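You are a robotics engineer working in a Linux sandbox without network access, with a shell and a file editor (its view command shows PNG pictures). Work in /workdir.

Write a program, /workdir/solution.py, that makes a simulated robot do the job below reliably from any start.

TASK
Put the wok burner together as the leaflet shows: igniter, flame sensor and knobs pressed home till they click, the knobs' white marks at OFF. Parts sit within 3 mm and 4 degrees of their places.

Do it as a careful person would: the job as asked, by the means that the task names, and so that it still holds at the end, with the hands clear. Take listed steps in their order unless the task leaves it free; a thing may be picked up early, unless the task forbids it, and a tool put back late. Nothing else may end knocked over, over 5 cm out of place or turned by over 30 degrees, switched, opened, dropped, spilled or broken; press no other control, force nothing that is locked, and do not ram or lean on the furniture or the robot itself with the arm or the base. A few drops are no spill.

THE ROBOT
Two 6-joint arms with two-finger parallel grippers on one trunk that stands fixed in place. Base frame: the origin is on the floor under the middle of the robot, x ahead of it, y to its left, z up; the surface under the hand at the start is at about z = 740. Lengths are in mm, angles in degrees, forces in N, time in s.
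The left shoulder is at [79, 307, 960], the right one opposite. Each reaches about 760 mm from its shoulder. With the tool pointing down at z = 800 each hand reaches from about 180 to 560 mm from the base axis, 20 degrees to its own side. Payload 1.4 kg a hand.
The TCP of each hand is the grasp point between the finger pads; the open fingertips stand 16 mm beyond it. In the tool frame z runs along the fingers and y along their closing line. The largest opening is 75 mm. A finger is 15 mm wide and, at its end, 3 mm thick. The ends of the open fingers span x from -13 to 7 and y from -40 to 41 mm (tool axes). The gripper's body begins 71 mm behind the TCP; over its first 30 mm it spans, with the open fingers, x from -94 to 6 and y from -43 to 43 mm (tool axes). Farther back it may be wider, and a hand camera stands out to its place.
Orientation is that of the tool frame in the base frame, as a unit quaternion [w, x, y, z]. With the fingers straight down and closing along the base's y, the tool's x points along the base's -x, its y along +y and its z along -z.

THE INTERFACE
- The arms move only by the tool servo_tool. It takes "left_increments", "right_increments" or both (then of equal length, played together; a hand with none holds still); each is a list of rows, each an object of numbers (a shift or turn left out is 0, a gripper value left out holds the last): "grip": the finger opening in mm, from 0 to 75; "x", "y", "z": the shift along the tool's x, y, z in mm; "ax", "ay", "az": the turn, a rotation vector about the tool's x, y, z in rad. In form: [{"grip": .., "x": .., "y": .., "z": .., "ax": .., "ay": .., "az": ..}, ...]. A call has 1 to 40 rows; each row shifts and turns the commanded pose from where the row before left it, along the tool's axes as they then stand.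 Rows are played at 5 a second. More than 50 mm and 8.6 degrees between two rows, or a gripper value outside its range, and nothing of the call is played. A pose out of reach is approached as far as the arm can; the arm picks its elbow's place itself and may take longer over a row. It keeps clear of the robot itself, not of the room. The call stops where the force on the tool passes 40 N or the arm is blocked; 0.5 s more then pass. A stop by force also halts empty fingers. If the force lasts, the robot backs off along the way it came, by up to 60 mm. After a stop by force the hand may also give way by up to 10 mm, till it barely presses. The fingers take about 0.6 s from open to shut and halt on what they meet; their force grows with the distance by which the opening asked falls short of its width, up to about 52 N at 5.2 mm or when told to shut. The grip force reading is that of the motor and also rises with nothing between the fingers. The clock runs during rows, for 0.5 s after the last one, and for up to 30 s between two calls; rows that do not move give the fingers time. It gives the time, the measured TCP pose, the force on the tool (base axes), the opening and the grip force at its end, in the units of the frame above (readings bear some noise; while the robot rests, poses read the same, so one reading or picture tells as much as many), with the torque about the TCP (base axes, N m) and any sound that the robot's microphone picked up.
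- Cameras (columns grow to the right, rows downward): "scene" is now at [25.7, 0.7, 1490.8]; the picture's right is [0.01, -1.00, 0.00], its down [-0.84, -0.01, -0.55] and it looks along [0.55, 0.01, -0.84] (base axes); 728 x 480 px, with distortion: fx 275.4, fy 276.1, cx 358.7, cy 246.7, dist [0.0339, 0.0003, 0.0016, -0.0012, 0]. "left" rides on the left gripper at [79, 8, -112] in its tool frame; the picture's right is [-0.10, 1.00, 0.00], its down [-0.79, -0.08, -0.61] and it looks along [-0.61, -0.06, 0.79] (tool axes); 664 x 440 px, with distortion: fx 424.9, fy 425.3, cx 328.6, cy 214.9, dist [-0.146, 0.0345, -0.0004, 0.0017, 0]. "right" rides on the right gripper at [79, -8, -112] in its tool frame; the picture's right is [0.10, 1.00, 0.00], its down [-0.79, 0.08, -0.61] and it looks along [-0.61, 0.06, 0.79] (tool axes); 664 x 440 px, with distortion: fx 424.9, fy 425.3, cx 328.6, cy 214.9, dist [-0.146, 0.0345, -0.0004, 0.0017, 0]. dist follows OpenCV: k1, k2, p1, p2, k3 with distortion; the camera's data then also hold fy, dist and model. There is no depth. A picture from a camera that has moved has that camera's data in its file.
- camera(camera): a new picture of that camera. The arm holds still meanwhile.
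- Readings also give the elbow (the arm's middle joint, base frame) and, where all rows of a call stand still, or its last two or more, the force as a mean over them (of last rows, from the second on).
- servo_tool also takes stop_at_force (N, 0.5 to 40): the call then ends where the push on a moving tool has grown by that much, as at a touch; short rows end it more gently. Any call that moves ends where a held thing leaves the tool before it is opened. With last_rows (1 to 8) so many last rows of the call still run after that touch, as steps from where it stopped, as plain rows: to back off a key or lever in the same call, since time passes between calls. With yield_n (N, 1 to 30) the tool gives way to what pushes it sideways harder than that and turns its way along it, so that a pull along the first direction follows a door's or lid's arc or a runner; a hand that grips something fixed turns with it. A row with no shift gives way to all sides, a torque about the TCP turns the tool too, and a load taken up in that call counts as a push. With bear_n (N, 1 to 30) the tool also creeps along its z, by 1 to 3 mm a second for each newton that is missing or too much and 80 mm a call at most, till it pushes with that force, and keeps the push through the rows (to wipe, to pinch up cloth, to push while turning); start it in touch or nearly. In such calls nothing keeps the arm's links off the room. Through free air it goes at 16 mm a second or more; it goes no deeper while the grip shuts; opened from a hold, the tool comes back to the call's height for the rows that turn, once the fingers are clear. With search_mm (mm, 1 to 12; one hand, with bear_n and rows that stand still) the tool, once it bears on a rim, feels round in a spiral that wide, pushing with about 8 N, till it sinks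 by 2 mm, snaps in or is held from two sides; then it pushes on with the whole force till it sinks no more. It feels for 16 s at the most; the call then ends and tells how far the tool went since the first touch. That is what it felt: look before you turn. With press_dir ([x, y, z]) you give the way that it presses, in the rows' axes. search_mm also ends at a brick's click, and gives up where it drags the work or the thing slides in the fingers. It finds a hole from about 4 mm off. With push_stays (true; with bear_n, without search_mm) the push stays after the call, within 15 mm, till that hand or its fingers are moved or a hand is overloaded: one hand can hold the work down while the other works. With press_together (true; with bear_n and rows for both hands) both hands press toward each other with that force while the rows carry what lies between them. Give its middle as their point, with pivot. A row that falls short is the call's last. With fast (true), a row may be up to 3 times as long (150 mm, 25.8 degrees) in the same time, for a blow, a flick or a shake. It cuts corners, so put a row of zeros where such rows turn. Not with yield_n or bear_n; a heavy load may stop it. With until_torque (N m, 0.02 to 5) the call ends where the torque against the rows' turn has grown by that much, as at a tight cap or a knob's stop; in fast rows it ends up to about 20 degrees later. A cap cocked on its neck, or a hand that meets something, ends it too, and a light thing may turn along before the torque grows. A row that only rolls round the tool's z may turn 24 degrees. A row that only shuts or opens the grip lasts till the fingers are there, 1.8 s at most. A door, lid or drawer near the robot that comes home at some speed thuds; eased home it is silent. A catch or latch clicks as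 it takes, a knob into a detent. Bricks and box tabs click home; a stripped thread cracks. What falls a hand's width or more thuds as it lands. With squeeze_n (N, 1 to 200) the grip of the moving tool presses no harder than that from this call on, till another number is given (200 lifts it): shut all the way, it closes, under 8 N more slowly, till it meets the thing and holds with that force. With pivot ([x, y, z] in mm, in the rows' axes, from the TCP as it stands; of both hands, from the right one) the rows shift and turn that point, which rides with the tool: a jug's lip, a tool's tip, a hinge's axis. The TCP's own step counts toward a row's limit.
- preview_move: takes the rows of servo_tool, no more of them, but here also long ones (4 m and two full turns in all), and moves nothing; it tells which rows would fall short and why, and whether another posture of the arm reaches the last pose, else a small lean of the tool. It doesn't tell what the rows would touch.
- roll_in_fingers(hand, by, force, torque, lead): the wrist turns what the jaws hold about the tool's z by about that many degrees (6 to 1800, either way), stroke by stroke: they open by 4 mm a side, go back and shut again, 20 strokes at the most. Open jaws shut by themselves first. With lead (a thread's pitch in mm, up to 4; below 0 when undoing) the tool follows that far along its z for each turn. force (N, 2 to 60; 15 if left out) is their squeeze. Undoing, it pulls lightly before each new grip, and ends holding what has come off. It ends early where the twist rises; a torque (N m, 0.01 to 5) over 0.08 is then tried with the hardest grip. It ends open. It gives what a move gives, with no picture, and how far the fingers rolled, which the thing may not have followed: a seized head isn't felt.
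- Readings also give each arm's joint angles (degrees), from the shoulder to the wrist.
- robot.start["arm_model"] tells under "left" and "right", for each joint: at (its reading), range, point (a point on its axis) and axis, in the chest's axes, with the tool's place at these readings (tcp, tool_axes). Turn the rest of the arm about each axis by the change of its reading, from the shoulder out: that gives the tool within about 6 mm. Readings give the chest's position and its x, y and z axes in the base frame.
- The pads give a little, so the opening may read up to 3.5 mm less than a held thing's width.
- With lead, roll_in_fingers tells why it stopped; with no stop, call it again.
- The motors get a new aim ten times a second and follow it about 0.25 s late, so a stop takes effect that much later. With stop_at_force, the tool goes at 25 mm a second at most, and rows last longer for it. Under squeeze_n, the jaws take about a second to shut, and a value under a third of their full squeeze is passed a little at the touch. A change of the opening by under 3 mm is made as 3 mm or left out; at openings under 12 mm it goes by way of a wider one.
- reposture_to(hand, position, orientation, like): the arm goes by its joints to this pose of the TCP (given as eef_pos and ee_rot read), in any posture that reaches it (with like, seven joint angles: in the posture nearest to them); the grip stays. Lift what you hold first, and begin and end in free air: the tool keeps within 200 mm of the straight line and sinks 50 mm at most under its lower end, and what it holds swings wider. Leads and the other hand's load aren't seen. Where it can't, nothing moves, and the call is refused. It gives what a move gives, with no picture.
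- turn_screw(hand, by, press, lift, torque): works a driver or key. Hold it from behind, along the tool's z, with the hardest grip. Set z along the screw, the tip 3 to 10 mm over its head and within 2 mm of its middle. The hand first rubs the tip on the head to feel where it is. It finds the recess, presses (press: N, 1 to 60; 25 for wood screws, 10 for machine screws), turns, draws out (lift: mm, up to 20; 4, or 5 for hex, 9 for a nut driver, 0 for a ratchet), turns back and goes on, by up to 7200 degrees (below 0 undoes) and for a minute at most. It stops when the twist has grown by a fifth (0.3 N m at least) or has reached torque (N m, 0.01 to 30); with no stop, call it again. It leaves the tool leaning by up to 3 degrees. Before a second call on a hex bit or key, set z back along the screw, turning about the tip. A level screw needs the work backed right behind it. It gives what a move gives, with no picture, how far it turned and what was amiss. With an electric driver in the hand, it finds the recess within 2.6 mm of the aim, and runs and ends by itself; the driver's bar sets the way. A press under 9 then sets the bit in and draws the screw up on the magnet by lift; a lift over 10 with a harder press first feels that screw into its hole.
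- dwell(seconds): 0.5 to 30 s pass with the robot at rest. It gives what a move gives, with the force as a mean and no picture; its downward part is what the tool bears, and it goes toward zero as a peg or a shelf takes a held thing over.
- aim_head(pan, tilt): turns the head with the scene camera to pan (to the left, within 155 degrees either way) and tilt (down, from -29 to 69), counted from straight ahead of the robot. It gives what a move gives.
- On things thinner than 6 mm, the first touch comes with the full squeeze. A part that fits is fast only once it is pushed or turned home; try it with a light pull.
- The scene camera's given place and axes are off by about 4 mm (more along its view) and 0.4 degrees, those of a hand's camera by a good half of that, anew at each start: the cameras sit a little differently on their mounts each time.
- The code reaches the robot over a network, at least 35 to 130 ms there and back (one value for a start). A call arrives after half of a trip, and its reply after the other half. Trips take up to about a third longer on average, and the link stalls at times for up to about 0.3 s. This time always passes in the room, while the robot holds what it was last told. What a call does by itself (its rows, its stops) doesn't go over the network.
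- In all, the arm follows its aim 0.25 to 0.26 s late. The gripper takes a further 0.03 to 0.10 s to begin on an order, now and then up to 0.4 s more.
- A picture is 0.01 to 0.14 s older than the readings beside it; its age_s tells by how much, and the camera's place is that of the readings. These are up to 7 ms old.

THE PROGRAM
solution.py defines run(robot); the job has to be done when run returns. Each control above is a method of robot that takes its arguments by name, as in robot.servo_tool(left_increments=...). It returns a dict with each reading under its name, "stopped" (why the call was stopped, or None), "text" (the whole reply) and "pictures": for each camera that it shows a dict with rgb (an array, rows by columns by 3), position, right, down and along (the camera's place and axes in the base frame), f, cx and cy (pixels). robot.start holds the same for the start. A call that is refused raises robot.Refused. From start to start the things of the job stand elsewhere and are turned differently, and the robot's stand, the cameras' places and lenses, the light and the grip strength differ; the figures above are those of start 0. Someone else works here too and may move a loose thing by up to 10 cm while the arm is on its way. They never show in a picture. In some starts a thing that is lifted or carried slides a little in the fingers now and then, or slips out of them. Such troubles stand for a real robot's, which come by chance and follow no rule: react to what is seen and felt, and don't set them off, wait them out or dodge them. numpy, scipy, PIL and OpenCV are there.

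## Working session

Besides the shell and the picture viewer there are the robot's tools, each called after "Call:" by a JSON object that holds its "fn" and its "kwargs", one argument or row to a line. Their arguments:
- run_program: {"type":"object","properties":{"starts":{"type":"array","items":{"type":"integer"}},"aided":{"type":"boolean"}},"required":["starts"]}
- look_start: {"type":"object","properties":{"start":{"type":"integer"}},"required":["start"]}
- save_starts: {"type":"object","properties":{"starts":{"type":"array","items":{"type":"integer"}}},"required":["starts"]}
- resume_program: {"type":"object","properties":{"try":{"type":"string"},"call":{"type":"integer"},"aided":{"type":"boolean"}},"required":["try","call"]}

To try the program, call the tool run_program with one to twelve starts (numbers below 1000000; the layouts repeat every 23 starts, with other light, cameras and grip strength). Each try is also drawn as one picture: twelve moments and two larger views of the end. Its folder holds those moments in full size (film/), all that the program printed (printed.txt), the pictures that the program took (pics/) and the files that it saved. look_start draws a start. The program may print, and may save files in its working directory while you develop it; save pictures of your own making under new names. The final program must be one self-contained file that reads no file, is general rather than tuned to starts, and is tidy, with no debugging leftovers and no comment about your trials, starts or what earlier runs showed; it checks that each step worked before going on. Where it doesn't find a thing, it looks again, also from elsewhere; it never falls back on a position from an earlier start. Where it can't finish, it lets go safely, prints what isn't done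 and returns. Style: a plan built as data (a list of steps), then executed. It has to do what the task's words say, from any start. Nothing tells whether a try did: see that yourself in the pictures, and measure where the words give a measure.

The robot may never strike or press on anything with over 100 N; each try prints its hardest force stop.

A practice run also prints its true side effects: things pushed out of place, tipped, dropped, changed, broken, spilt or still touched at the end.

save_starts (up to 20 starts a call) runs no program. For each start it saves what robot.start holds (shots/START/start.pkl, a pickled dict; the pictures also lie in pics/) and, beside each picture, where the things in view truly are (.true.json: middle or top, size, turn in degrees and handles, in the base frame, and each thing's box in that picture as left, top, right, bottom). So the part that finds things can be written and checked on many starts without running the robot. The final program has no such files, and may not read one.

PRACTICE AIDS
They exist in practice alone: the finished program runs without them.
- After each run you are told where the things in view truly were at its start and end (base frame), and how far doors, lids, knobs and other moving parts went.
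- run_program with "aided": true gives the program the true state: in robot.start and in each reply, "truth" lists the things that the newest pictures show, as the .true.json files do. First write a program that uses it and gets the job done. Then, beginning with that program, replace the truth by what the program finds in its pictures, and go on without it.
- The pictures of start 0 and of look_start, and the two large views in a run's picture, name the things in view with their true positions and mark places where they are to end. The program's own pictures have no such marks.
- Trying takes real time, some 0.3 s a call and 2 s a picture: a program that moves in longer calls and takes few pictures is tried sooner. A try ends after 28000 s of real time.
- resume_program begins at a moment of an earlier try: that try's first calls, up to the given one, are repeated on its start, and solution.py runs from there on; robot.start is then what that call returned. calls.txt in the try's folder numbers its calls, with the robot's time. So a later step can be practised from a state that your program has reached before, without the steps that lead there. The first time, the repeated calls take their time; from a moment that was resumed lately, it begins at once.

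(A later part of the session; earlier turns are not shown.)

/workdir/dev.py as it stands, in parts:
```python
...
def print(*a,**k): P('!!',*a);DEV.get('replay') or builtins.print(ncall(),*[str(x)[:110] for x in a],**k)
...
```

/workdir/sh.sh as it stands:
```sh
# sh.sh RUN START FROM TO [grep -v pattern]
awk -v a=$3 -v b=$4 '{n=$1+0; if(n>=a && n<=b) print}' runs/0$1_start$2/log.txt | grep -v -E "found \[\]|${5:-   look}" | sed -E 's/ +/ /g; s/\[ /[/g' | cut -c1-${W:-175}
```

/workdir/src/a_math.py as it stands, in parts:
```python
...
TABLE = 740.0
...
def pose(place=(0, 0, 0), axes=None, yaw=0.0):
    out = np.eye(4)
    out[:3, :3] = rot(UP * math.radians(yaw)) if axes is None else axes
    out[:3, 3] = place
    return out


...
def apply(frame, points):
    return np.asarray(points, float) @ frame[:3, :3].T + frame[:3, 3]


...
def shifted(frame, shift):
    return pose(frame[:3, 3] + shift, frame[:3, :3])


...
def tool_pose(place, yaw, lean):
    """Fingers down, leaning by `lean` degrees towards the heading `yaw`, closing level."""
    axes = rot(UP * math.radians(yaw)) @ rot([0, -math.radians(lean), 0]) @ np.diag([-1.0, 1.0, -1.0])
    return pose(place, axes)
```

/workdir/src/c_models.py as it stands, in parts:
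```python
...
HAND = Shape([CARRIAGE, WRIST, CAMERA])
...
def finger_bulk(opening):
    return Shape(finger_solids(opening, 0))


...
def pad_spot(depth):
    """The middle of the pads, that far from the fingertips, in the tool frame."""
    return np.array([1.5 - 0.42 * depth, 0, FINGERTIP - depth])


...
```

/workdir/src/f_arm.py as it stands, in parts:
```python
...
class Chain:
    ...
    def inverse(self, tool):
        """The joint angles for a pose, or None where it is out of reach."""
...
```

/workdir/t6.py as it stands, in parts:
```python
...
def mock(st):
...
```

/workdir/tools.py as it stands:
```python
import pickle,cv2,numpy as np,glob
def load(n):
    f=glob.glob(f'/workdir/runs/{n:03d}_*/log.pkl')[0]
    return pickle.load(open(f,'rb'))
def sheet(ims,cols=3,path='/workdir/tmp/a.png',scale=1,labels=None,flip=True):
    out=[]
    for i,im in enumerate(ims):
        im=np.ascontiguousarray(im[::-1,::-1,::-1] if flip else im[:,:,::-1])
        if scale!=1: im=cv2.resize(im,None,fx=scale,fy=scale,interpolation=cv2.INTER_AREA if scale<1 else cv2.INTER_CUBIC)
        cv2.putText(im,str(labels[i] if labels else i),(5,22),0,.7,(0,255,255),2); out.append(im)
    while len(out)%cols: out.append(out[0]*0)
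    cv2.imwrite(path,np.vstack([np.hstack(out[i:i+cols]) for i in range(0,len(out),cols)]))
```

View /workdir/runs/023_start0/film.png

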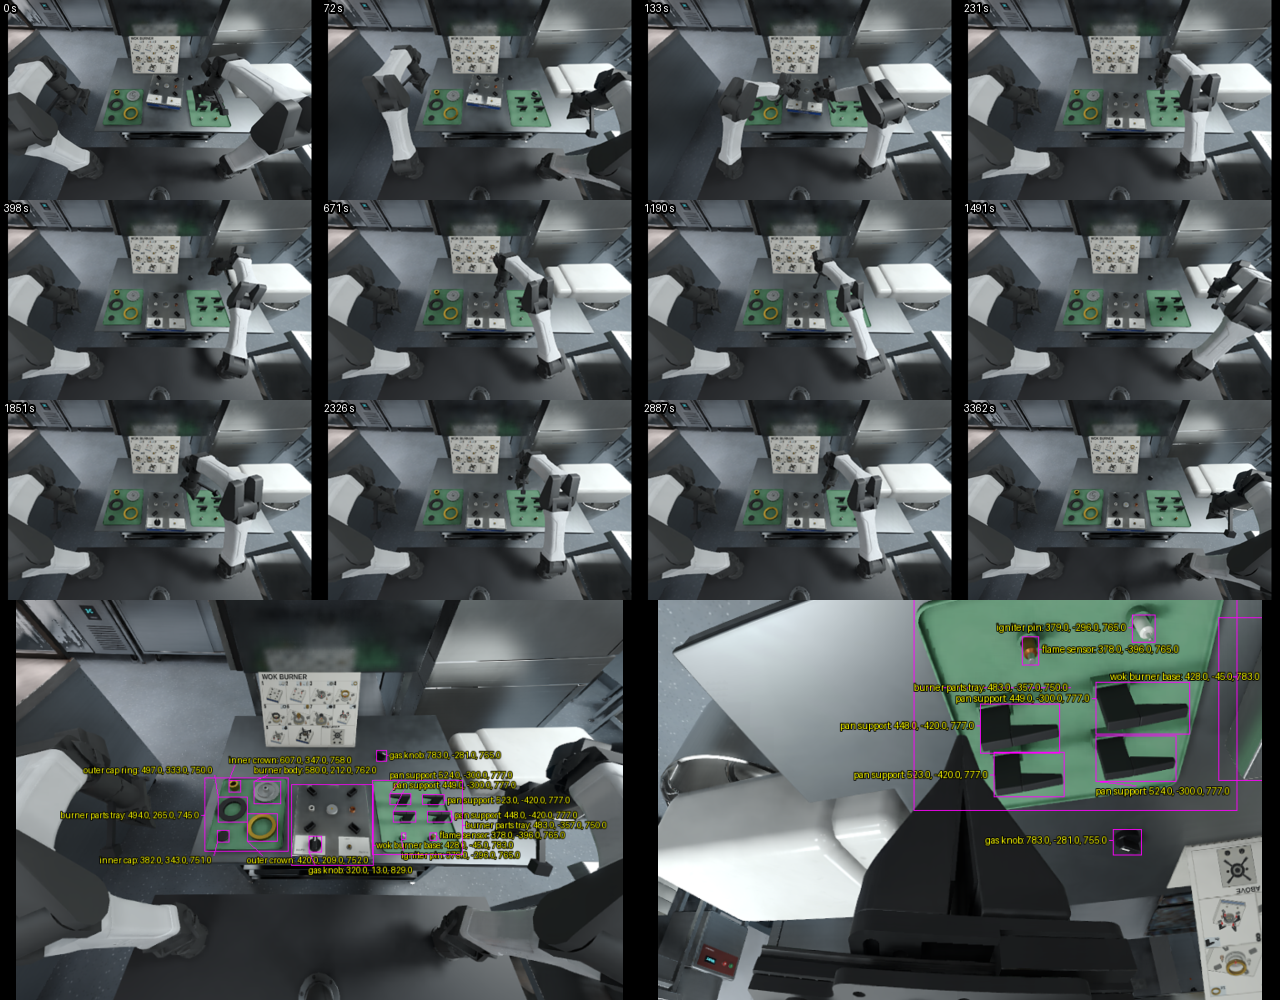

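```bash
cd /workdir && bash sh.sh 23 0 104 150 "xxxx" | head -70; cat src/f_arm.py src/g_motion.py
```

```text
106 223 look r f0.79 tray0.93 base0.85 knoob0.95 outwn0.96 innap0.96 burdy0.96
106 223 released [0.1 -0. 0.1] tilt 0.8 yaw -1.7 TRUE [320 13 829] y-95 t0
109 231 look r f0.96 tray0.95 base0.91 panrt0.95 panrt0.92
111 238 look r f0.96 tray0.94 panrt0.96 panrt0.96
111 238 found [('knoob', [783.0, -265.0, 740.0], 0.96)]
111 238 DRAG knoob [783. -265. 740.] right tilt 64 [-75. -4. -0.]
112 249 draw_nearer r lag [1.5 -0.6 3.5] F [2. -0.7 -0.2] [532.4 -450.1 900.6] TRUE [787 -281 755] y121 t0
114 256 look r f0.96 knoob0.92
115 258 steer err [1.1 -0.8 1.8 -0.1 0.1 0.1] lag [0.7 -0.4 -1.4]
116 263 draw_nearer r lag [-21.9 -1. -46.8] F [-7. -1.5 5.5] [771.6 -271.5 781.1] TRUE [787 -281 755] y121 t0
117 270 draw_nearer r lag [-16.2 -0.9 -17.3] F [1.9 -0.1 1.5] [684.8 -276.4 756.4] TRUE [785 -282 755] y121 t0
119 273 draw_nearer r lag [1.5 0.1 5.5] F [2.8 -0.6 -0.7] [683.3 -276.5 780.9] TRUE [785 -282 755] y121 t0
121 279 look r f0.87 tray0.94
123 294 look r f0.91 tray0.69 base0.94 panrt0.93 panrt0.97 panrt0.90 panrt0.92
125 298 look r f0.96 tray0.89 tray0.94 base0.88 panrt0.97 burdy0.87
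127 302 look r f0.96 tray0.90 tray0.89 base0.83 outwn0.96 innap0.92 burdy0.85
127 302 MADE OUT knob [534. -174. 805.] 0.27 [517.2 -141.2 836.1] tilt 81.0 yaw 11.4 []
129 329 look r f0.96 tray0.95 base0.83 panrt0.96 panrt0.91
131 350 look r f0.94 
133 354 look r f0.93 
135 358 look r f0.96 burdy0.75 innwn0.62
135 358 MADE OUT knob [831. -176. 766.] 0.00 False []
137 376 look r f0.91 tray0.83 panrt0.85
139 390 look r f0.96 
141 394 look r f0.94 
143 398 look r f0.93 
143 398 MADE OUT knob [772. -259. 755.] 0.86 [781.9 -265.1 754.1] tilt 0.5 yaw 122.4 [([785.0, -282.0, 755.0], 121.0, 0)]
143 398 DRAG knoob [782. -265. 739.] right tilt 64 [-75. -4. -0.]
144 419 draw_nearer r lag [1.9 -1.3 -0.3] F [1.2 0. 0.5] [669.5 -368. 903.2] TRUE [785 -282 755] y121 t0
146 425 look r f0.93 knoob0.93
147 427 steer err [0.5 0.7 0.8 0.1 -0.1 -0.1] lag [0.1 1.4 -5.3]
148 432 draw_nearer r lag [-20.9 -0.2 -46.8] F [-3.2 -0.9 5.6] [769.4 -273. 781.5] TRUE [785 -282 755] y121 t0
149 439 draw_nearer r lag [-14.7 -1.1 -16.4] F [3.3 -0.1 1. ] [681.9 -275.9 756.7] TRUE [786 -281 755] y129 t0
# ---------------------------------------------------------------- the arms

JOINTS = [0, 1, 3, 4, 5, 6]
STIFFNESS = np.array([80, 80, 80, 10, 10, 10.0]) * 1000
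DRIFT, SWIVEL_PLAY = sigmas(1.0, 0.25), math.radians(0.11)
MOST_INWARD, LEAST_BENT = np.radians([67, 18])


def angle_about(axis, start, end):
    start, end = start - axis * (axis @ start), end - axis * (axis @ end)
    return math.atan2(np.linalg.det([axis, start, end]), start @ end)


class Chain:
    """Kinematics: a swivel, three parallel hinges, and two wrist joints whose axes meet."""

    def __init__(self, model, chest):
        self.at, self.limits = np.radians(model["at"])[JOINTS], np.radians(model["range"])[JOINTS]
        self.points = np.array(model["point"])[JOINTS] + chest
        self.axes = unit(np.array(model["axis"])[JOINTS])
        self.tool = pose(model["tcp"] + chest, Rotation.from_matrix(np.transpose(model["tool_axes"])).as_matrix())
        self.wrist = self.points[4] + self.axes[4] * (self.axes[4] @ (self.points[5] - self.points[4]))
        self.limits += np.radians([3, -3])
        self.limits[0, 1], self.limits[2, 0] = MOST_INWARD, LEAST_BENT

    def forward(self, joints):
        """The tool's pose, and each joint's place and axis."""
        frame, points, axes = np.eye(4), [], []
        for point, axis, turn in zip(self.points, self.axes, joints - self.at):
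            points.append(apply(frame, point))
            axes.append(frame[:3, :3] @ axis)
            turning = rot(axis * turn)
            frame = frame @ pose(point - turning @ point, turning)
        return frame @ self.tool, np.array(points), np.array(axes)

    def jacobian(self, joints):
        tool, points, axes = self.forward(joints)
        return np.c_[np.cross(axes, tool[:3, 3] - points), axes].T

    def weight(self, joints):
        """Roughly the torque in N m that the arm's own weight puts on each joint."""
        tool, points, axes = self.forward(joints)
        centres = [points[0], points[1:3].mean(0), points[2:4].mean(0), *points[3:5], apply(tool, (-44, 0, -100))]
        moments = np.cross(np.array(centres) - points[:, None], -UP) * np.array([0, 13, 10, 4, 4, 8])[:, None]
        return np.triu(np.einsum("ij,ikj->ik", axes, moments)).sum(1) / 1000

    def inverse(self, tool):
        """The joint angles for a pose, or None where it is out of reach."""
        (swivel, hinge, _, _, side, roll), (foot, shoulder, elbow, knuckle) = self.axes, self.points[:4]
        motion, turns = tool @ inv(self.tool), np.zeros(6)
        wrist = apply(motion, self.wrist) - foot
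        turns[0] = angle_about(swivel, self.wrist - foot, wrist)
        back = rot(-swivel * turns[0])
        rest = back @ motion[:3, :3]
        turns[4] = math.acos(np.clip(hinge @ rest @ roll, -1, 1)) * np.sign(angle_about(side, hinge, roll))
        turns[4] -= angle_about(side, hinge, roll)
        bent = rot(side * turns[4])
        pitch = angle_about(hinge, bent @ roll, rest @ roll)
        turns[5] = angle_about(roll, side, (rot(hinge * pitch) @ bent).T @ rest @ side)
        reach = foot + back @ wrist + rot(hinge * pitch) @ (knuckle - self.wrist) - shoulder
        upper, lower = elbow - shoulder, knuckle - elbow
        cosine = (reach @ reach - upper @ upper - lower @ lower) / (2 * math.sqrt((upper @ upper) * (lower @ lower)))
        if abs(cosine) > 1:
            return None
        turns[2] = math.acos(cosine) - angle_about(hinge, upper, lower)
        turns[1] = angle_about(hinge, upper + rot(hinge * turns[2]) @ lower, reach)
        turns[3] = pitch - turns[1] - turns[2]
        joints = (self.at + turns + math.pi) % (2 * math.pi) - math.pi
        return joints if ((joints > self.limits[:, 0]) & (joints < self.limits[:, 1])).all() else None


class Arm:
    """One arm: its readings, the pose that it was last told (`aim`), and where its tool truly is."""

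    def __init__(self, robot, belief, side):
        self.belief, self.side, self.load, self.mishaps = belief, side, None, []
        self.chain = Chain(robot.start["arm_model"][side], np.array(robot.start["chest position"]))
        self.offsets = belief.reserve(np.radians(np.full(6, 1.3)))
        self.sag = belief.reserve(np.radians([0, 0.12, 0.15, 0.5, 0.5, 0]))
        self.drift = belief.reserve(DRIFT)
        self.joints, self.swivel = self.chain.at, 0.0
        self.note(robot.start)
        self.aim = self.reading
        shot = robot.start["pictures"][side]
        axes = Rotation.from_matrix(np.c_[shot["right"], shot["down"], shot["along"]]).as_matrix()
        self.camera, self.fingers = Thing(belief, None), Thing(belief, None)
        self.camera.put(self, inv(self.reading) @ pose(shot["position"], axes), sigmas(2.0, 0.25))
        self.fingers.put(self, np.eye(4), np.zeros(6))

    def note(self, reply):
        turn = Rotation.from_quat(np.roll(reply[self.side + "_ee_rot"], -1))
        self.reading = pose(reply[self.side + "_eef_pos"], turn.as_matrix())
        self.opening = max(reply[self.side + "_opening"], 0.0)
        before, self.joints = self.joints, np.radians(reply[self.side + "_joint angles"])[JOINTS]
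        self.belief.fade(self.drift, math.exp(-np.linalg.norm(self.joints - before) / 0.5), DRIFT)
        motor = math.radians(self.outward(apply(self.reading @ inv(self.chain.tool), self.chain.wrist)))
        self.swivel = np.clip(self.swivel, motor - SWIVEL_PLAY, motor + SWIVEL_PLAY)
        self.slack = np.r_[(self.swivel - motor) * self.chain.axes[0, 2], np.zeros(5)]
        self.bends = self.chain.jacobian(self.joints), self.chain.weight(self.joints)

    def error(self, joints, weight):
        """The motion that takes the tool from where it is read to where it is, at these joint angles."""
        bent = joints + self.slack + self.belief.mean[self.offsets] + self.belief.mean[self.sag] * weight
        return self.chain.forward(bent)[0] @ inv(self.chain.forward(joints)[0])

    def locate(self):
        jacobian, weight = self.bends
        slopes = np.zeros((6, len(self.belief.mean)))
        slopes[:, self.offsets], slopes[:, self.sag], slopes[:, self.drift] = jacobian, jacobian * weight, np.eye(6)
        return nudged(self.error(self.joints, weight) @ self.reading, self.belief.mean[self.drift]), slopes

    def frame(self):
        return self.locate()[0]

    def reading_for(self, tool):
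        """What the readings will be when the tool is truly at this pose."""
        joints = self.chain.inverse(tool)
        joints = self.joints if joints is None else joints
        return inv(self.error(joints, self.chain.weight(joints))) @ tool

    def leaning(self, reading, force):
        """The aim that makes the soft joints push with this force while the tool stays at that reading."""
        joints = self.chain.inverse(reading)
        joints = self.joints if joints is None else joints
        bent = joints + self.chain.jacobian(joints)[:3].T @ force / STIFFNESS
        return self.chain.forward(bent)[0] @ inv(self.chain.forward(joints)[0]) @ reading

    def outward(self, place):
        """The heading from the arm's foot to a place."""
        away = place - self.chain.points[0]
        return math.degrees(math.atan2(away[1], away[0]))

    def in_reach(self, reading):
        """The pose, moved towards or away from the arm's foot, or else turned a little, till it is in reach."""
        outward = heading(self.outward(reading[:3, 3]))
        turns = [0 * UP] + [size * axis for size in (0.1, 0.25) for axis in (np.cross(outward, UP), UP, -UP)]
        for turn, way in itertools.product(turns, sorted(range(-300, 300, 2), key=abs)):
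            moved = nudged(reading, np.r_[way * outward, turn])
            if self.chain.inverse(moved) is not None:
                return moved
        raise Failed("a pose is out of reach")

    def nearest(self, tool):
        """The pose or one close to it that the tool can truly take; None if there is none."""
        outward = heading(self.outward(tool[:3, 3]))
        near = (shifted(tool, way * outward) for way in (0, -3, 3, -6, -10, -15, -20))
        return next((moved for moved in near if self.chain.inverse(self.reading_for(moved)) is not None), None)


# ---------------------------------------------------------------- moving

TRAVEL_HEIGHT = TABLE + 165


def eased(pose_at, step):
    """Poses along pose_at(0..1), at most `step` mm apart, with a gentle start and end."""
    samples = [pose_at(share) for share in np.linspace(0, 1, 9)]
    gaps = np.array([gap(a, b) for a, b in zip(samples, samples[1:])])
    length = 8 * max(np.linalg.norm(gaps[:, :3], axis=1).max() / step, np.linalg.norm(gaps[:, 3:], axis=1).max() / 0.12)
    count = max(1, math.ceil(1.57 * length))
    return [pose_at((1 - math.cos(math.pi * k / count)) / 2) for k in range(1, count + 1)]


def between(start, end):
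    twist = gap(start, end)
    return lambda share: nudged(start, share * twist)


def row(start, end):
    step = inv(start) @ end
    return dict(zip(("x", "y", "z", "ax", "ay", "az"), np.r_[step[:3, 3], rotvec(step)].tolist()))


class Mover:
    """Drives both arms."""

    def __init__(self, robot, belief):
        self.robot, self.parked = robot, set()
        self.arms = [Arm(robot, belief, side) for side in ("left", "right")]

    def call(self, control, **arguments):
        try:
            reply = control(**arguments)
        except self.robot.Refused as refusal:
            raise Failed(f"a move was refused: {refusal}") from refusal
        for arm in self.arms:
            arm.note(reply)
        return reply

    def send(self, rows, aims=None):
        reply = self.call(self.robot.servo_tool, **{arm.side + "_increments": rows[arm] for arm in rows})
        trouble = reply["stopped"] or "out of reach" in reply["text"] and "cut short"
        for arm in rows:
            arm.aim = arm.reading if trouble else aims[arm] if aims else arm.aim
            if arm.load and any(sound in str(reply.get("heard")) for sound in ("snap", "click")):
                arm.load.has_clicked = True
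        self.parked -= set(rows)
        if trouble:
            raise Failed(f"a move was {trouble}")

    def play(self, paths):
        """Takes one arm or both through equally long lists of aims."""
        for first in range(0, max(map(len, paths.values())), 40):
            aims = {arm: [arm.aim, *map(arm.in_reach, path[first:first + 40])] for arm, path in paths.items()}
            self.send({arm: [row(a, b) for a, b in zip(aims[arm], aims[arm][1:])] for arm in paths},
                      {arm: aims[arm][-1] for arm in paths})

    def grip(self, arm, opening):
        self.send({arm: [{"grip": float(opening)}]})

    def glide(self, arm, aim, step=6):
        self.play({arm: eased(between(arm.aim, aim), step)})

    def relax(self, arm):
        """Takes the strain off an arm that touches something."""
        self.glide(arm, arm.reading, 12)

    def steer(self, arm, tool, tolerance=0.8):
        """Brings the tool to a pose near by, against the joints' friction."""
        for _ in range(10):
            error = gap(arm.frame(), tool)
            if math.hypot(*error[:2]) < tolerance and abs(error[2]) < 2 * tolerance and np.linalg.norm(error[3:]) < 0.015:
                return
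            if np.linalg.norm(gap(arm.reading, arm.aim)[:3]) > (30 if arm.load else 15):
                self.relax(arm)
                raise Failed("the hand is held up")
            self.glide(arm, nudged(arm.aim, error * (1 if np.linalg.norm(error[:3]) > 3 else 0.7)))
        if np.linalg.norm(gap(arm.frame(), tool)[:3]) > 6:
            raise Failed("the hand does not get there")

    def travel(self, arm, tool):
        """Goes up, over everything on the table, and down to the pose."""
        points = np.vstack([HAND.points, finger_bulk(round(arm.opening)).points])
        if arm.load:
            points = np.vstack([points, apply(arm.load.local(), arm.load.shape.points)])

        def raised(aim):
            return arm.in_reach(shifted(aim, max(TRAVEL_HEIGHT - apply(aim, points)[:, 2].min(), 0) * UP))

        def straight(start, end):
            return eased(lambda share: arm.in_reach(between(start, end)(share)), 30) + [end]

        droop = np.clip(arm.aim[2, 3] - arm.reading[2, 3], 0, 20) if arm.load else 0
        goal = arm.in_reach(shifted(arm.reading_for(tool), droop * UP))
        if math.hypot(*gap(arm.aim, goal)[:2]) < 12 and np.linalg.norm(gap(arm.aim, goal)[3:]) < 0.15:
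            path = straight(arm.aim, goal)
        else:
            ends = raised(arm.aim), raised(goal)
            first, last = (arm.chain.inverse(end) for end in ends)
            across = eased(lambda share: raised(arm.chain.forward(first + share * (last - first))[0]), 40)
            path = straight(arm.aim, ends[0]) + across + [ends[1]] + straight(ends[1], goal)
        self.play({arm: path})
        if not arm.load and np.linalg.norm(gap(arm.reading, arm.aim)[:3]) > 12:
            arm.aim = arm.reading

    def reposture(self, arm, aim):
        """Goes to the pose by the joints, which also works from an arm that is stretched out."""
        turn = np.roll(Rotation.from_matrix(aim[:3, :3]).as_quat(), 1)
        like = np.insert(np.degrees(arm.chain.inverse(aim)), 2, 0)
        reply = self.call(self.robot.reposture_to, hand=arm.side, position=aim[:3, 3].tolist(),
                          orientation=turn.tolist(), like=like.tolist())
        arm.aim = arm.reading if reply["stopped"] else aim

    def park(self, arm):
        if arm not in self.parked:
            foot = arm.chain.points[0]
            tool = tool_pose((foot[0] + 220, 1.42 * foot[1], TABLE + 250), 20 * np.sign(foot[1]), 15)
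            try:
                self.travel(arm, tool)
            except Failed:
                if arm.reading[2, 3] < TRAVEL_HEIGHT + 50:
                    raise
                self.reposture(arm, tool)
            self.parked.add(arm)

    def make_way_for(self, arm):
        for other in self.arms:
            if other is not arm:
                self.park(other)
```

```bash
cd /workdir && cat src/c_models.py dev.py
```

```text
# ---------------------------------------------------------------- the things of the job and the hand

PLATE = 70.0
BASE_HALF = np.array([130.0, 145.0, 0.0])
BURNER = np.array([0.0, 30.0, 0.0])
SLOTS = [pose(BURNER + 105 * heading(turn) + PLATE * UP, yaw=turn) for turn in (45, 135, 225, 315)]
SPINDLES = [pose((x, -110, 74)) for x in (-55, 55)]
BASE = Shape([box(*BASE_HALF[:2], 10, PLATE - 0.3, HIDDEN), Tube(20, PLATE, 77, METAL, 0, BURNER[:2], 1.5),
              Tube(9.8, PLATE, 82, WHITE, 6.2, (-72, 30)), Tube(9.8, PLATE, 82, WARM, 6.2, (72, 30))]
             + [box(18.5, 9.5, 0, 16, BLACK, slot) for slot in SLOTS]
             + [Tube(4, 74, 86, WARM, 0, spindle[:2, 3]) for spindle in SPINDLES]
             + [Tube(9, PLATE, 74, METAL, 0, spindle[:2, 3]) for spindle in SPINDLES],
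             [rectangle(x, x + 99.3, -138, -72.7, PLATE, WHITE) for x in (-121.2, 21.9)])

TRAY_HALF, TRAY_FLOOR, TRAY_TO_EDGE = np.array([135.0, 159.5]), 4.0, 205.0
TRAY = Shape([box(130, 155, 0, TRAY_FLOOR - 0.3, HIDDEN)]
             + [box(2, 155, 0, 9.5, HIDDEN, pose((x, 0, 0))) for x in (-132, 132)]
             + [box(130, 2, 0, 9.5, HIDDEN, pose((0, y, 0))) for y in (-156.5, 156.5)],
             [rectangle(-135, 135, -159.5, 159.5, 10, GREEN)], tolerance=1.0)

# A grip: the width between the fingers, how low their tips go on the part, how far the tips reach past the spot that
# they hold, where that spot lies on the part, and the hand's headings that suit it.
Grip = namedtuple("Grip", "width floor depth spot turns", defaults=((0, 0), (0,)))
ANY_TURN, LENGTHWISE = tuple(range(0, 360, 15)), (0, 180)
SLOT_GRIP = Grip(19, 3.0, 9)

# A pinch picks up a part that has fallen over: the width, the spot held, and the part's axis that the fingers close along.
Pinch = namedtuple("Pinch", "width spot axis")
X, Y, Z = range(3)

# A kind of part: `entry` is how deep it sinks into its seat, `clicks` whether it has to be pressed home, and `stored`
# its shape together with the holder that it stands in on the tray.
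Kind = namedtuple("Kind", "name shape grips pinches entry is_round clicks stored", defaults=(True, False, None))


def pin(name, look, tip):
    top = [Tube(4, 29, 31, METAL, rounding=0.3), Tube(tip, 31, 42, METAL)]
    return Kind(name, Shape([Tube(6, 0, 29, look), *top]), [Grip(12, 16, 8)], [Pinch(12, (0, 0, 5), X)], 12, clicks=True,
                stored=Shape([Tube(6, 11, 29, look), *top, Tube(10, 0, 12, METAL, 7)]))


IGNITER, SENSOR = pin("igniter", WHITE, 1.6), pin("flame sensor", WARM, 2.9)
BODY = Kind("burner body", Shape([Tube(52, 0, 15.5, METAL), Tube(52, 15.5, 16, WHITE, rounding=0.2),
                                  Tube(37, 16, 23, METAL, 33), Tube(11, 16, 36, METAL, rounding=2)]),
            [Grip(22, 19, 9)], [Pinch(22, (0, 0, 30), X), Pinch(16, (45, 0, 8), Z)], 7)
OUTER_CROWN = Kind("outer crown", Shape([Tube(52, 0, 17, WARM, 38)]), [Grip(14, 9, 5, (0, y)) for y in (-45, 45)],
                   [Pinch(14, (45, 0, 8.5), X), Pinch(17, (45, 0, 8.5), Z)], 7)
CAP_RING = Kind("outer cap ring", Shape([Tube(54, 7, 13, BLACK, 32.7), Tube(37, 0, 7, BLACK, 32.7)]),
                [Grip(21, 2, 7, (0, y)) for y in (-43.5, 43.5)],
                [Pinch(21, (43.5, 0, 8.5), X), Pinch(6, (47, 0, 10), Z)], 7)
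INNER_CROWN = Kind("inner crown", Shape([Tube(19, 0, 28, WARM, 12.4)]), [Grip(38, 15, 7)],
                   [Pinch(38, (0, 0, 7), X), Pinch(28, (12, 0, 14), Z)], 20)
INNER_CAP = Kind("inner cap", Shape([Tube(21, 7, 13.4, BLACK), Tube(11, 0, 7, BLACK)]), [Grip(42, 3.5, 7)],
                 [Pinch(42, (0, 0, 9), X), Pinch(22, (0, 0, 3), X), Pinch(13, (5, 0, 7), Z)], 7)
SUPPORT_ARM = Hull([(x, y, z) for x, heights in ((-14.8, (46, 65.8)), (-60.3, (55.8, 62.7)))
                    for z in heights for y in (-6, 6)], BLACK, 0.6)
POST_AND_ARM = [box(14.8, 6, 0, 66, BLACK, rounding=0.6), SUPPORT_ARM]
SUPPORT = Kind("pan support", Shape(POST_AND_ARM),
               [Grip(12, 38, 16, (0, 0), LENGTHWISE), Grip(12, 43, 14, (-20, 0), LENGTHWISE)],
               [Pinch(width, (0, 0, z), axis) for width, axis in ((30, X), (12, Y)) for z in (10, 25)]
               + [Pinch(12, (-42, 0, 58), axis) for axis in (Y, Z)], 16, False,
               stored=Shape(POST_AND_ARM + [box(18.6, 9.7, 0, 16, METAL)]))
KNOB = Kind("knob", Shape([Tube(21, 0, 12.3, BLACK), box(6.4, 19.6, 10, 30, BLACK, rounding=2)],
                          [rectangle(-1.7, 1.7, 2.6, 18.6, 30, WHITE)]),
            [Grip(13, 15, 9, (0, 0), (90, 270)), Grip(39, 17, 5, (0, 0), LENGTHWISE),
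             Grip(42, 2.5, 6, (0, 0), ANY_TURN)],
            [Pinch(42, (0, 0, 6), X), Pinch(42, (0, 0, 6), Y), Pinch(13, (0, 0, 22), X), Pinch(30, (0, 0, 15), Z)],
            12, False, True)

# A seat: the kind of part that belongs there, the kind that it rests on (None for the base), and its pose from there.
Seat = namedtuple("Seat", "kind on local")
SEATS = ([Seat(IGNITER, None, pose((-72, 30, PLATE))), Seat(SENSOR, None, pose((72, 30, PLATE))),
          Seat(BODY, None, pose(BURNER + PLATE * UP)), Seat(OUTER_CROWN, BODY, pose(16 * UP)),
          Seat(CAP_RING, OUTER_CROWN, pose(10 * UP)), Seat(INNER_CROWN, BODY, pose(16 * UP)),
          Seat(INNER_CAP, INNER_CROWN, pose(21 * UP))]
         + [Seat(SUPPORT, None, slot) for slot in SLOTS] + [Seat(KNOB, None, spindle) for spindle in SPINDLES])
BARE_SPOTS = [(0, -110, PLATE), (-108, 30, PLATE), (108, 30, PLATE), (0, 122, PLATE)]

FINGERTIP = 15.5
# Levels of a finger in the tool frame: z, its far and near x, and its thickness.
FINGER = [(FINGERTIP, -4, 7, 2), (8, -11, 8, 3), (-18, -30, 9.2, 6.5), (-47, -55, 9.5, 19), (-72, -70, 10, 26)]
CARRIAGE = box(56, 68, -105, -54, BLACK, pose((-44, 0, 0)))
WRIST = box(45, 45, -220, -105, HIDDEN, pose((-44, 0, 0)))
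CAMERA = box(22, 30, -26, 8, HIDDEN, pose((79, 0, -112), rot([0, -0.66, 0])))
HAND = Shape([CARRIAGE, WRIST, CAMERA])


def finger_solids(opening, margin):
    return [Hull([(x, side * (opening / 2 + y), z + margin) for z, far, near, thick in levels
                  for x in (far - margin, near + margin) for y in (-margin, thick + margin)], BLACK)
            for side in (1, -1) for levels in (FINGER[:3], FINGER[2:])]


@functools.lru_cache(None)
def finger_bulk(opening):
    return Shape(finger_solids(opening, 0))


@functools.lru_cache(None)
def hand_shadow(opening):
    """What the hand hides from its own camera."""
    return Shape(finger_solids(opening, 1.2) + [CARRIAGE])


def finger_borders(opening):
    far = np.array([(-10.1, 0, 9), (-20.4, 0, -4), (-28.9, 0, -18), (-38.5, 0, -33)])
    near = np.array([(8.5, 1.5, 10), (8.2, 2.9, 5), (8.1, 5.3, -9), (9.2, 6.5, -18), (9.3, 12.8, -33)])
    borders = []
    for side in (1, -1):
        for corners, facing in [(near[::-side], (1, 0, 0))] + [(far[::side], (0, -side, 0))] * (opening > 25):
            borders.append(stroke((corners + [0, opening / 2, 0]) * [1, side, 1], facing, BLACK))
    return Shape([], borders)


def pad_spot(depth):
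    """The middle of the pads, that far from the fingertips, in the tool frame."""
    return np.array([1.5 - 0.42 * depth, 0, FINGERTIP - depth])


def grip_pose(grip, turn, lean):
    """The tool's pose in the frame of the part that it holds."""
    tool = tool_pose((0, 0, 0), turn, lean)
    spot, lowest = apply(tool, [pad_spot(grip.depth), (FINGER[0][2], 0, FINGERTIP)])
    return shifted(tool, (*(grip.spot - spot[:2]), grip.floor - lowest[2]))


def touch_pose(spot, yaw, lean, roll):
    """The tool's pose with the lowest point of the shut fingers on the spot."""
    tool = tool_pose((0, 0, 0), yaw, lean) @ pose(yaw=roll)
    tips = apply(tool, finger_bulk(0).points)
    return shifted(tool, spot - tips[tips[:, 2].argmin()])


def pinch_poses(pinch, depth):
    """The tool's poses in the frame of the part, from all around the line that the fingers close along."""
    axes = np.roll(np.eye(3), pinch.axis - Y, axis=0)
    return [pose(pinch.spot, axes @ rot([0, math.radians(turn), 0])) @ pose(yaw=roll) @ pose(-pad_spot(depth))
            for turn in ANY_TURN for roll in LENGTHWISE]



# ======== dev wrappers
import time, traceback
np.set_printoptions(suppress=True,linewidth=200,precision=1)
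DEV={}
def nm(t): return t.kind.name[:3]+t.kind.name[-2:] if t.kind else 'base' if t.shape is BASE else 'tray' if t.shape is TRAY else 'hold'
def off_txt(f): return '%s tilt %.1f yaw %.1f'%(f[:3,3].round(1),tilt_of(f),yaw_of(f))
def wrapm(cls,name,after=None,before=None):
    o=getattr(cls,name)
    def f(s,*a,**k):
        if before: before(s,*a,**k)
        r=o(s,*a,**k)
        if after: after(s,r,*a,**k)
        return r
    setattr(cls,name,f)
import builtins
def P(*a):
    if 'f' not in DEV: DEV['f']=sys.stdout if DEV.get('replay') else open('log.txt','w')
    builtins.print('%3d %4.0f'%(ncall(),DEV['rec'].t),*a,flush=True,file=DEV['f'])
def print(*a,**k): P('!!',*a);DEV.get('replay') or builtins.print(ncall(),*[str(x)[:110] for x in a],**k)
def tr():
    t=[t for t in DEV['rec'].log[-1][2].get('truth') or [] if 'base' not in t['name'] and 'tray' not in t['name']]
    if not t or 'part' not in DEV: return ''
    t=min(t,key=lambda t:np.linalg.norm(np.array(t['centre'])-apply(DEV['part'].frame(),DEV['part'].shape.middle)))
    return 'TRUE %s y%d t%d'%(np.array(t['centre'],int),t['yaw'],t['tilt'])
def _look(s,r,arm,*a,**k):
    if DEV.get("on_look"): DEV["on_look"](s,arm,r)
    if "QUIET" in globals(): return
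    P('   look',arm.side[0],'f%.2f'%(arm.fingers.score or 0),' '.join('%s%.2f'%(nm(t),t.score) for t in s.things if t.score is not None))
wrapm(Scene,'look',_look)
wrapm(Scene,'search',lambda s,r,pic,arm,things,*a:P('   found',[(nm(t),t.frame()[:3,3].round().tolist(),round(float(t.score),2)) for t in things if t in s.things]))
wrapm(Mover,'steer',lambda s,r,arm,tool,tol=0:P('   steer err',gap(arm.frame(),tool)*[1,1,1,57,57,57],'lag',gap(arm.reading,arm.aim)[:3]))
wrapm(Hands,'take',before=lambda s,p,h:P('TAKE',nm(p),p.frame()[:3,3].round(),h.arm.side,'w',h.grip.width,'lean %.0f'%(180-tilt_of(h.hold)),'last' if h.is_last else 'stop',h.site.local[:3,3].round(),'cost %.0f'%h.cost),
      after=lambda s,r,p,h:P('  held: opening %.1f'%h.arm.opening,'vs plan',off_txt(h.hold@p.local())))
wrapm(Hands,'check_load',lambda s,r,arm,**k:P('   load',arm.load.local()[:3,3],'open %.1f'%arm.opening,'off',off_txt(s.misplacement(arm.load,DEV['hop'].site))))
wrapm(Hands,'put',before=lambda s,p,h:DEV.update(hop=h,part=p),after=lambda s,r,p,h:P('  put ->',r,off_txt(s.misplacement(p,h.site))))
wrapm(Hands,'hand_over',before=lambda s,p,h:(DEV.update(hop=h.relay,part=p),P('HANDOVER to',h.arm.side,'lean %.0f'%(180-tilt_of(h.hold)),'at',off_txt(s.scene.site_frame(h.relay.site)),'cost %.0f'%h.cost)),after=lambda s,r,p,h:P('  handed: opening %.1f'%h.arm.opening,'vs plan',off_txt(h.hold@p.local())))
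_make_out=make_out
def make_out(views,kind,relief,spot):
    r=_make_out(views,kind,relief,spot);P('MADE OUT',kind.name,spot.round(),'%.2f'%r[0],r[1] is not None and off_txt(r[1]@pose(kind.shape.middle)),[(t['centre'],t['yaw'],t['tilt']) for t in DEV['rec'].log[-1][2].get('truth') or [] if np.linalg.norm(t['centre']-spot)<50 and 'tray' not in t['name']]);return r
wrapm(Planner,'drag',lambda s,r:(DEV.update(part=s.part),P('DRAG',nm(s.part),s.part.frame()[:3,3].round(),r[0].side,'tilt %.0f'%(180-tilt_of(s.part.frame()@r[1])),r[3].round())))
wrapm(Hands,'sink',before=lambda s,p,h,c:P('  sink',c))
wrapm(Hands,'release',lambda s,r,arm,*g:DEV.get('part') and P('  released',off_txt(s.misplacement(DEV['part'],DEV['hop'].site)),tr()))
wrapm(Hands,'slide_base',before=lambda s,g:(DEV.pop('part',0),P('SLIDE',off_txt(s.scene.base.frame()),'to',off_txt(g))),after=lambda s,r,g:P('  slid',off_txt(s.scene.base.frame())))
def _send(s,r,rows,aims=None):
    d=DEV['rec'].log[-1][2]
    if d.get('heard'): P('   HEARD',d['heard'])
    f=sys._getframe(3).f_code.co_name,sys._getframe(4).f_code.co_name
    if 'drag_base' in f+(sys._getframe(2).f_code.co_name,): P('    drag',*[(arm.reading[:3,3].round(),np.array(d[arm.side+'_wrist_force'])) for arm in rows],[(t['centre'],t['yaw'],t['tilt']) for t in d.get('truth') or [] if 'base' in t['name']])
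    if {'sink','press','draw_nearer'}&set(f) and 'steer' not in f and 'travel' not in f:
        for arm in rows: P('    ',f[1] if f[0]=='glide' else f[0],arm.side[0],'lag',gap(arm.reading,arm.aim)[:3],'F',np.array(d[arm.side+'_wrist_force']),'off' if arm.load else '',off_txt(DEV['job'].hands.misplacement(arm.load,DEV['hop'].site)) if arm.load else arm.reading[:3,3],tr())
import sys
wrapm(Mover,'send',_send)
wrapm(Hands,'drag_base',lambda s,r,g:P('  dragged',off_txt(s.scene.base.frame())))
wrapm(Job,'__init__',lambda s,r,robot:DEV.update(job=s))
import pickle,io,base64,zlib
def dumps(obj):
    G=globals();ids={}
    for n,v in list(G.items()):
        if isinstance(v,type) and n[0].isupper() and v.__module__==Job.__module__: ids[id(v)]=(n,)
        if n.isupper() and isinstance(v,(Shape,Kind,Grip)): ids[id(v)]=(n,)
        if n.isupper() and isinstance(v,Kind):
            ids[id(v.shape)]=(n,'shape')
            if v.stored: ids[id(v.stored)]=(n,'stored')
    for k,s in enumerate(SEATS): ids[id(s)]=('SEATS',k)
    ids[id(DEV['rec'])]=('robot',)
    class Pk(pickle.Pickler):
        def persistent_id(s,o): return ids.get(id(o))
    f=io.BytesIO();Pk(f).dump(obj);return zlib.compress(f.getvalue())
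def loads(b):
    G=globals()
    class U(pickle.Unpickler):
        def persistent_load(s,p):
            if p[0]=='robot': return DEV['rec']
            return G[p[0]] if len(p)==1 else G[p[0]][p[1]] if isinstance(p[1],int) else getattr(G[p[0]],p[1])
    return U(io.BytesIO(zlib.decompress(b))).load()
def ncall(): return len(DEV['rec'].log)+DEV.get('call0',0)
def keep(job,*a):
    open(DEV.get('dir','.')+'/job_%04d.pkl'%ncall(),'wb').write(dumps((job,ncall())))
wrapm(Job,'fit',before=keep);wrapm(Job,'put_base_back',before=keep)
_run=run
def run(robot):
    rec=DEV['rec']=robot if DEV.get('replay') else Rec(robot)
    try: _run(rec)
    except Exception: traceback.print_exc(file=sys.stdout)
    if not DEV.get('replay') and 'truth' in rec.start: rec.camera(camera='scene')
    P('END',[nm(p) for p,_ in DEV['job'].fitted])
    if not DEV.get('replay'): rec.save()
```

```bash
cd /workdir && cat t6.py | head -60; cat off.py; cat src/a_math.py | sed -n 1,85p
```

```text
# planner on true layouts
from off import *
import json
class R: pass
def truth(st):
    T={}
    for f in glob.glob(f'/workdir/shots/{st}/pics/*.true.json'):
        for t in json.load(open(f))['things']: T[(t['name'],tuple(t['centre']))]=t
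    return list(T.values())
KINDS={k.name:k for k in (BODY,OUTER_CROWN,CAP_RING,INNER_CROWN,INNER_CAP,SUPPORT,IGNITER,SENSOR,KNOB)}
def mock(st):
    r=R();r.start=pickle.load(open(f'/workdir/shots/{st}/start.pkl','rb'));sc=Scene(r)
    for t in truth(st):
        k=IGNITER if 'igniter' in t['name'] else KNOB if 'knob' in t['name'] else KINDS.get(t['name']);f=pose((*t['centre'][:2],t['foot_top_z'][0]),yaw=t['yaw'])
        if k: th=Thing(sc.belief,stored(k),k)
        elif 'tray' in t['name']: th=Thing(sc.belief,TRAY);sc.trays.append(th);f=pose(f[:3,3],yaw=wrap(t['yaw']*2+180)/2 if t['size'][0]>t['size'][1] else t['yaw'])
        elif 'base' in t['name']: th=sc.base=Thing(sc.belief,BASE)
        else: continue
        if k is SUPPORT: f=f@pose((22.5,0,0))
        th.put(sc.belief,f,np.zeros(6));sc.things.append(th)
    return sc

if __name__=='__main__':
  for st in map(int,sys.argv[1:]):
    sc=mock(st);b=sc.base
    if len(sc.trays)<2: continue
    tp=np.mean([t.frame()[:3,3] for t in sc.trays],0);b.put(sc.belief,pose((tp[0]-60,tp[1],TABLE),yaw=round(yaw_of(b.frame())/90)*90),np.zeros(6))
    job=Job.__new__(Job);job.scene=sc;job.mover=sc.mover;job.hands=Hands(sc);job.free_seats=list(SEATS);job.fitted=[];job.mishaps=0
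    sc.find=lambda parts:parts
    out=[];t0=time.time();hops=0
    for k in [s.kind for s in SEATS]:
        seat=max((seat for seat in job.free_seats if seat.kind is k),key=lambda seat:sc.site_frame(job.site_of(seat))[:2,3]@[2,1])
        parts=[t for t in sc.things if t.kind is k and all(t is not d for d,_ in job.fitted)];txt=k.name[:2]+k.name[-1]+':'
        for n in range(4):
            try: p,h=job.choose(seat,parts)
            except Failed: txt+='NONE' if parts else '-';break
            parts=[p];hops+=1
            a=p.frame()@h.hold;p.shape=k.shape;p.put(b,inv(b.frame())@sc.site_frame(h.site)@h.spin,np.zeros(6));c=p.frame()@h.hold
            el=lambda f:math.degrees(h.arm.chain.inverse(f)[2])
            txt+='%s%.0f'%(h.arm.side[0].upper(),180-tilt_of(h.hold))+('(e%.0f)'%el(c) if el(c)<45 else '')+('(p%.0f)'%el(a) if el(a)<35 else '')+('' if h.is_last else 'F%d,%d'%tuple(h.site.local[:2,3]) if not h.site.entry else '>')
            if h.is_last: job.fitted.append((p,seat));job.free_seats=[o for o in job.free_seats if o is not seat];break
        if k in (SUPPORT,KNOB) or len(txt)>7: out.append(txt)
    print(st,int(tp[1]),'%.0fs'%(time.time()-t0),hops,' '.join(out).replace('pat:','').replace('knb:','k:'),flush=True)
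# offline helpers
import pickle,glob,time,sys,os
for f in sorted(glob.glob('/workdir/src/[a-y]_*.py')): exec(compile(open(f).read(),f,'exec'))
from tools import sheet
np.set_printoptions(suppress=True,linewidth=200,precision=2)
def rec(run,start=None):
    f=glob.glob(f'/workdir/runs/{run:03d}_start{"*" if start is None else start}*/rec.pkl')[0]
    return pickle.load(open(f,'rb'))
def unpack(e):
    e=dict(e)
    if e.get('pictures'): e['pictures']={k:dict(v,rgb=cv2.imdecode(v['rgb'],1)) for k,v in e['pictures'].items()}
    return e
class Replay:
    def __init__(s,run,start=None): s.start,s.log=rec(run,start)[:2];s.i=0;s.truth={}
    def __getattr__(s,name):
        def f(**kw):
            n,k,e=s.log[s.i];s.i+=1
            assert n==name,(n,name,s.i)
            for t in e.get('truth') or []: s.truth[(t['name'],tuple(t['centre']))]=t
            s.last=unpack(e);return s.last
        return f
def overlay(scene,arm,pic,scale=1.5):
    im=cv2.resize((255*(pic.rgb/255.)**.7).astype(np.uint8),None,fx=scale,fy=scale,interpolation=cv2.INTER_CUBIC);txt=[]
    for t in scene.things+([arm.fingers] if arm.fingers.shape and not arm.load else []):
        fr=t.relative_to(arm.camera)[0];c=pic.visible(t.shape,fr,[] if t is arm.fingers else scene.surroundings(arm,t))
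        if not len(c.place): continue
        P=pic.project(c.place)
        for p,o in zip(P,c.is_outline):
            u,v=((p+.5)*scale-.5).round().astype(int); im[v:v+2,u:u+2]=(255,0,0) if o else (0,200,255)
        txt.append((P.mean(0)*scale,'-' if t.score is None else '%.2f'%t.score))
    im=np.ascontiguousarray(im[::-1,::-1])
    for p,t in txt: cv2.putText(im,t,(int(im.shape[1]-p[0]),int(im.shape[0]-p[1])),0,.5,(255,255,0),1)
    return im
def stored(kind): return kind.stored or kind.shape

def state(n,path='/workdir/tmp/st/%04d.pkl'):
    import zlib,io
    G=globals()
    class U(pickle.Unpickler):
        def persistent_load(s,p):
            if p[0]=='robot': return None
            return G[p[0]] if len(p)==1 else G[p[0]][p[1]] if isinstance(p[1],int) else getattr(G[p[0]],p[1])
    o=U(io.BytesIO(zlib.decompress(open(path%n,'rb').read()))).load()
    if len(o)==2: return o[0]
    sc,arm,gr,e=o
    class One:
        def camera(s,camera): return unpack(e)
    sc.robot=One();return sc,arm,gr
import contextlib
import functools
import itertools
import math
from collections import namedtuple

import cv2
import numpy as np
from scipy.sparse.csgraph import shortest_path
from scipy.spatial import ConvexHull
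from scipy.spatial.transform import Rotation

# Lengths are in mm and forces in N. A pose is a 4 x 4 matrix.
TABLE = 740.0
UP = np.array([0.0, 0.0, 1.0])


class Failed(Exception):
    """A step did not work out."""


# ---------------------------------------------------------------- poses

def rot(vector):
    return cv2.Rodrigues(np.asarray(vector, float))[0]


def rotvec(matrix):
    return Rotation.from_matrix(matrix[:3, :3]).as_rotvec()


def pose(place=(0, 0, 0), axes=None, yaw=0.0):
    out = np.eye(4)
    out[:3, :3] = rot(UP * math.radians(yaw)) if axes is None else axes
    out[:3, 3] = place
    return out


def inv(frame):
    axes = frame[:3, :3].T
    return pose(-axes @ frame[:3, 3], axes)


def apply(frame, points):
    return np.asarray(points, float) @ frame[:3, :3].T + frame[:3, 3]


def nudged(frame, twist):
    """The pose shifted by twist[:3] and turned about its own origin by twist[3:]."""
    return pose(frame[:3, 3] + twist[:3], rot(twist[3:]) @ frame[:3, :3])


def shifted(frame, shift):
    return pose(frame[:3, 3] + shift, frame[:3, :3])


def gap(start, end):
    """The twist that nudges start to end."""
    return np.r_[end[:3, 3] - start[:3, 3], rotvec(end[:3, :3] @ start[:3, :3].T)]


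def yaw_of(frame):
    return math.degrees(math.atan2(frame[1, 0], frame[0, 0]))


def tilt_of(frame):
    return math.degrees(math.acos(np.clip(frame[2, 2], -1, 1)))


def wrap(degrees):
    return (degrees + 180) % 360 - 180


def heading(degrees):
    return np.array([math.cos(math.radians(degrees)), math.sin(math.radians(degrees)), 0.0])


def unit(vectors):
    return vectors / np.maximum(np.linalg.norm(vectors, axis=-1, keepdims=True), 1e-9)


def tool_pose(place, yaw, lean):
    """Fingers down, leaning by `lean` degrees towards the heading `yaw`, closing level."""
    axes = rot(UP * math.radians(yaw)) @ rot([0, -math.radians(lean), 0]) @ np.diag([-1.0, 1.0, -1.0])
    return pose(place, axes)
```

```bash
cd /workdir && cat > t12.py <<'E'
from t6 import *
sc=mock(0);arm=sc.mover.arms[1]
foot=arm.chain.points[0];print(foot, arm.chain.points, np.degrees(arm.chain.limits))
for bent in (18,8):
  arm.chain.limits[2,0]=math.radians(bent)
  for zp in (765,748):
    print('bent',bent,'zpad',zp)
    for roll in (0,15,30,45,60,90,110):
        out=[]
        for lean in range(30,95,5):
            tool=tool_pose((0,0,0),0,lean)@pose(yaw=roll)
            tool=shifted(tool,-apply(tool,pad_spot(4)))
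            low=apply(tool,HAND.points)[:,2].min()+zp-TABLE
            lowf=apply(tool,finger_bulk(28).points)[:,2].min()+zp-TABLE
            best=None
            for r in range(800,500,-2):
                if arm.chain.inverse(shifted(tool,(foot[0]+r,foot[1],zp))) is not None: best=r;break
            if low>-5: out.append('%d:%s(%d,%d)'%(lean,best,low,lowf))
        print(' roll',roll,' '.join(out))
E
python t12.py
```

```text
[  59.9 -300.   919.3] [[  59.9 -300.   919.3]
 [  79.4 -295.5  960.2]
 [ 120.4 -286.  1220.8]
 [ 365.8 -229.1 1232.6]
 [ 404.2 -220.2 1158.6]
 [ 365.7 -228.9 1123.3]] [[-145.   67.]
 [ -85.  115.]
 [  18.  172.]
 [ -85.   85.]
 [   5.  175.]
 [-115.  115.]]
bent 18 zpad 765
 roll 0 30:620(68,17) 35:642(57,17) 40:662(45,17) 45:682(33,17) 50:700(21,16) 55:716(7,16)
 roll 15 30:622(67,16) 35:644(55,15) 40:664(43,14) 45:682(30,14) 50:700(18,14) 55:716(4,13)
 roll 30 30:626(62,14) 35:646(56,13) 40:666(44,12) 45:686(32,12) 50:702(19,11) 55:718(7,11)
 roll 45 30:632(56,13) 35:652(50,12) 40:672(42,11) 45:690(34,10) 50:706(26,10) 55:722(14,9) 60:734(2,9)
 roll 60 30:640(51,12) 35:660(44,11) 40:678(36,10) 45:696(28,10) 50:712(20,9) 55:726(12,8) 60:738(3,8) 65:748(-4,7)
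 roll 90 30:658(47,13) 35:678(39,12) 40:694(31,11) 45:710(23,10) 50:724(15,10) 55:736(6,9) 60:746(-1,9)
 roll 110 30:672(34,13) 35:690(24,12) 40:706(14,11) 45:722(4,10)
bent 18 zpad 748
 roll 0 30:622(51,0) 35:642(40,0) 40:664(28,0) 45:682(16,0) 50:700(4,0)
 roll 15 30:624(50,0) 35:644(38,-1) 40:664(26,-2) 45:682(13,-2) 50:700(1,-2)
 roll 30 30:626(45,-2) 35:648(39,-3) 40:668(27,-4) 45:686(15,-4) 50:702(2,-5)
 roll 45 30:632(39,-3) 35:652(33,-4) 40:672(25,-5) 45:690(17,-6) 50:706(9,-6) 55:720(-2,-7)
 roll 60 30:640(34,-4) 35:660(27,-5) 40:678(19,-6) 45:696(11,-6) 50:712(3,-7) 55:724(-4,-8)
 roll 90 30:658(30,-3) 35:678(22,-4) 40:694(14,-5) 45:710(6,-6) 50:724(-1,-6)
 roll 110 30:672(17,-3) 35:690(7,-4) 40:706(-2,-5)
bent 8 zpad 765
 roll 0 30:622(68,17) 35:642(57,17) 40:662(45,17) 45:682(33,17) 50:700(21,16) 55:716(7,16)
 roll 15 30:622(67,16) 35:644(55,15) 40:664(43,14) 45:682(30,14) 50:700(18,14) 55:716(4,13)
 roll 30 30:626(62,14) 35:648(56,13) 40:668(44,12) 45:686(32,12) 50:704(19,11) 55:718(7,11)
 roll 45 30:632(56,13) 35:652(50,12) 40:672(42,11) 45:690(34,10) 50:708(26,10) 55:722(14,9) 60:736(2,9)
 roll 60 30:640(51,12) 35:660(44,11) 40:678(36,10) 45:696(28,10) 50:712(20,9) 55:726(12,8) 60:738(3,8) 65:748(-4,7)
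 roll 90 30:658(47,13) 35:678(39,12) 40:696(31,11) 45:712(23,10) 50:726(15,10) 55:738(6,9) 60:746(-1,9)
 roll 110 30:672(34,13) 35:690(24,12) 40:706(14,11) 45:722(4,10)
bent 8 zpad 748
 roll 0 30:622(51,0) 35:644(40,0) 40:664(28,0) 45:682(16,0) 50:700(4,0)
 roll 15 30:624(50,0) 35:644(38,-1) 40:664(26,-2) 45:684(13,-2) 50:700(1,-2)
 roll 30 30:628(45,-2) 35:648(39,-3) 40:668(27,-4) 45:686(15,-4) 50:702(2,-5)
 roll 45 30:632(39,-3) 35:654(33,-4) 40:672(25,-5) 45:690(17,-6) 50:706(9,-6) 55:722(-2,-7)
 roll 60 30:640(34,-4) 35:660(27,-5) 40:678(19,-6) 45:696(11,-6) 50:712(3,-7) 55:726(-4,-8)
 roll 90 30:660(30,-3) 35:678(22,-4) 40:694(14,-5) 45:710(6,-6) 50:724(-1,-6)
 roll 110 30:672(17,-3) 35:690(7,-4) 40:706(-2,-5)
```

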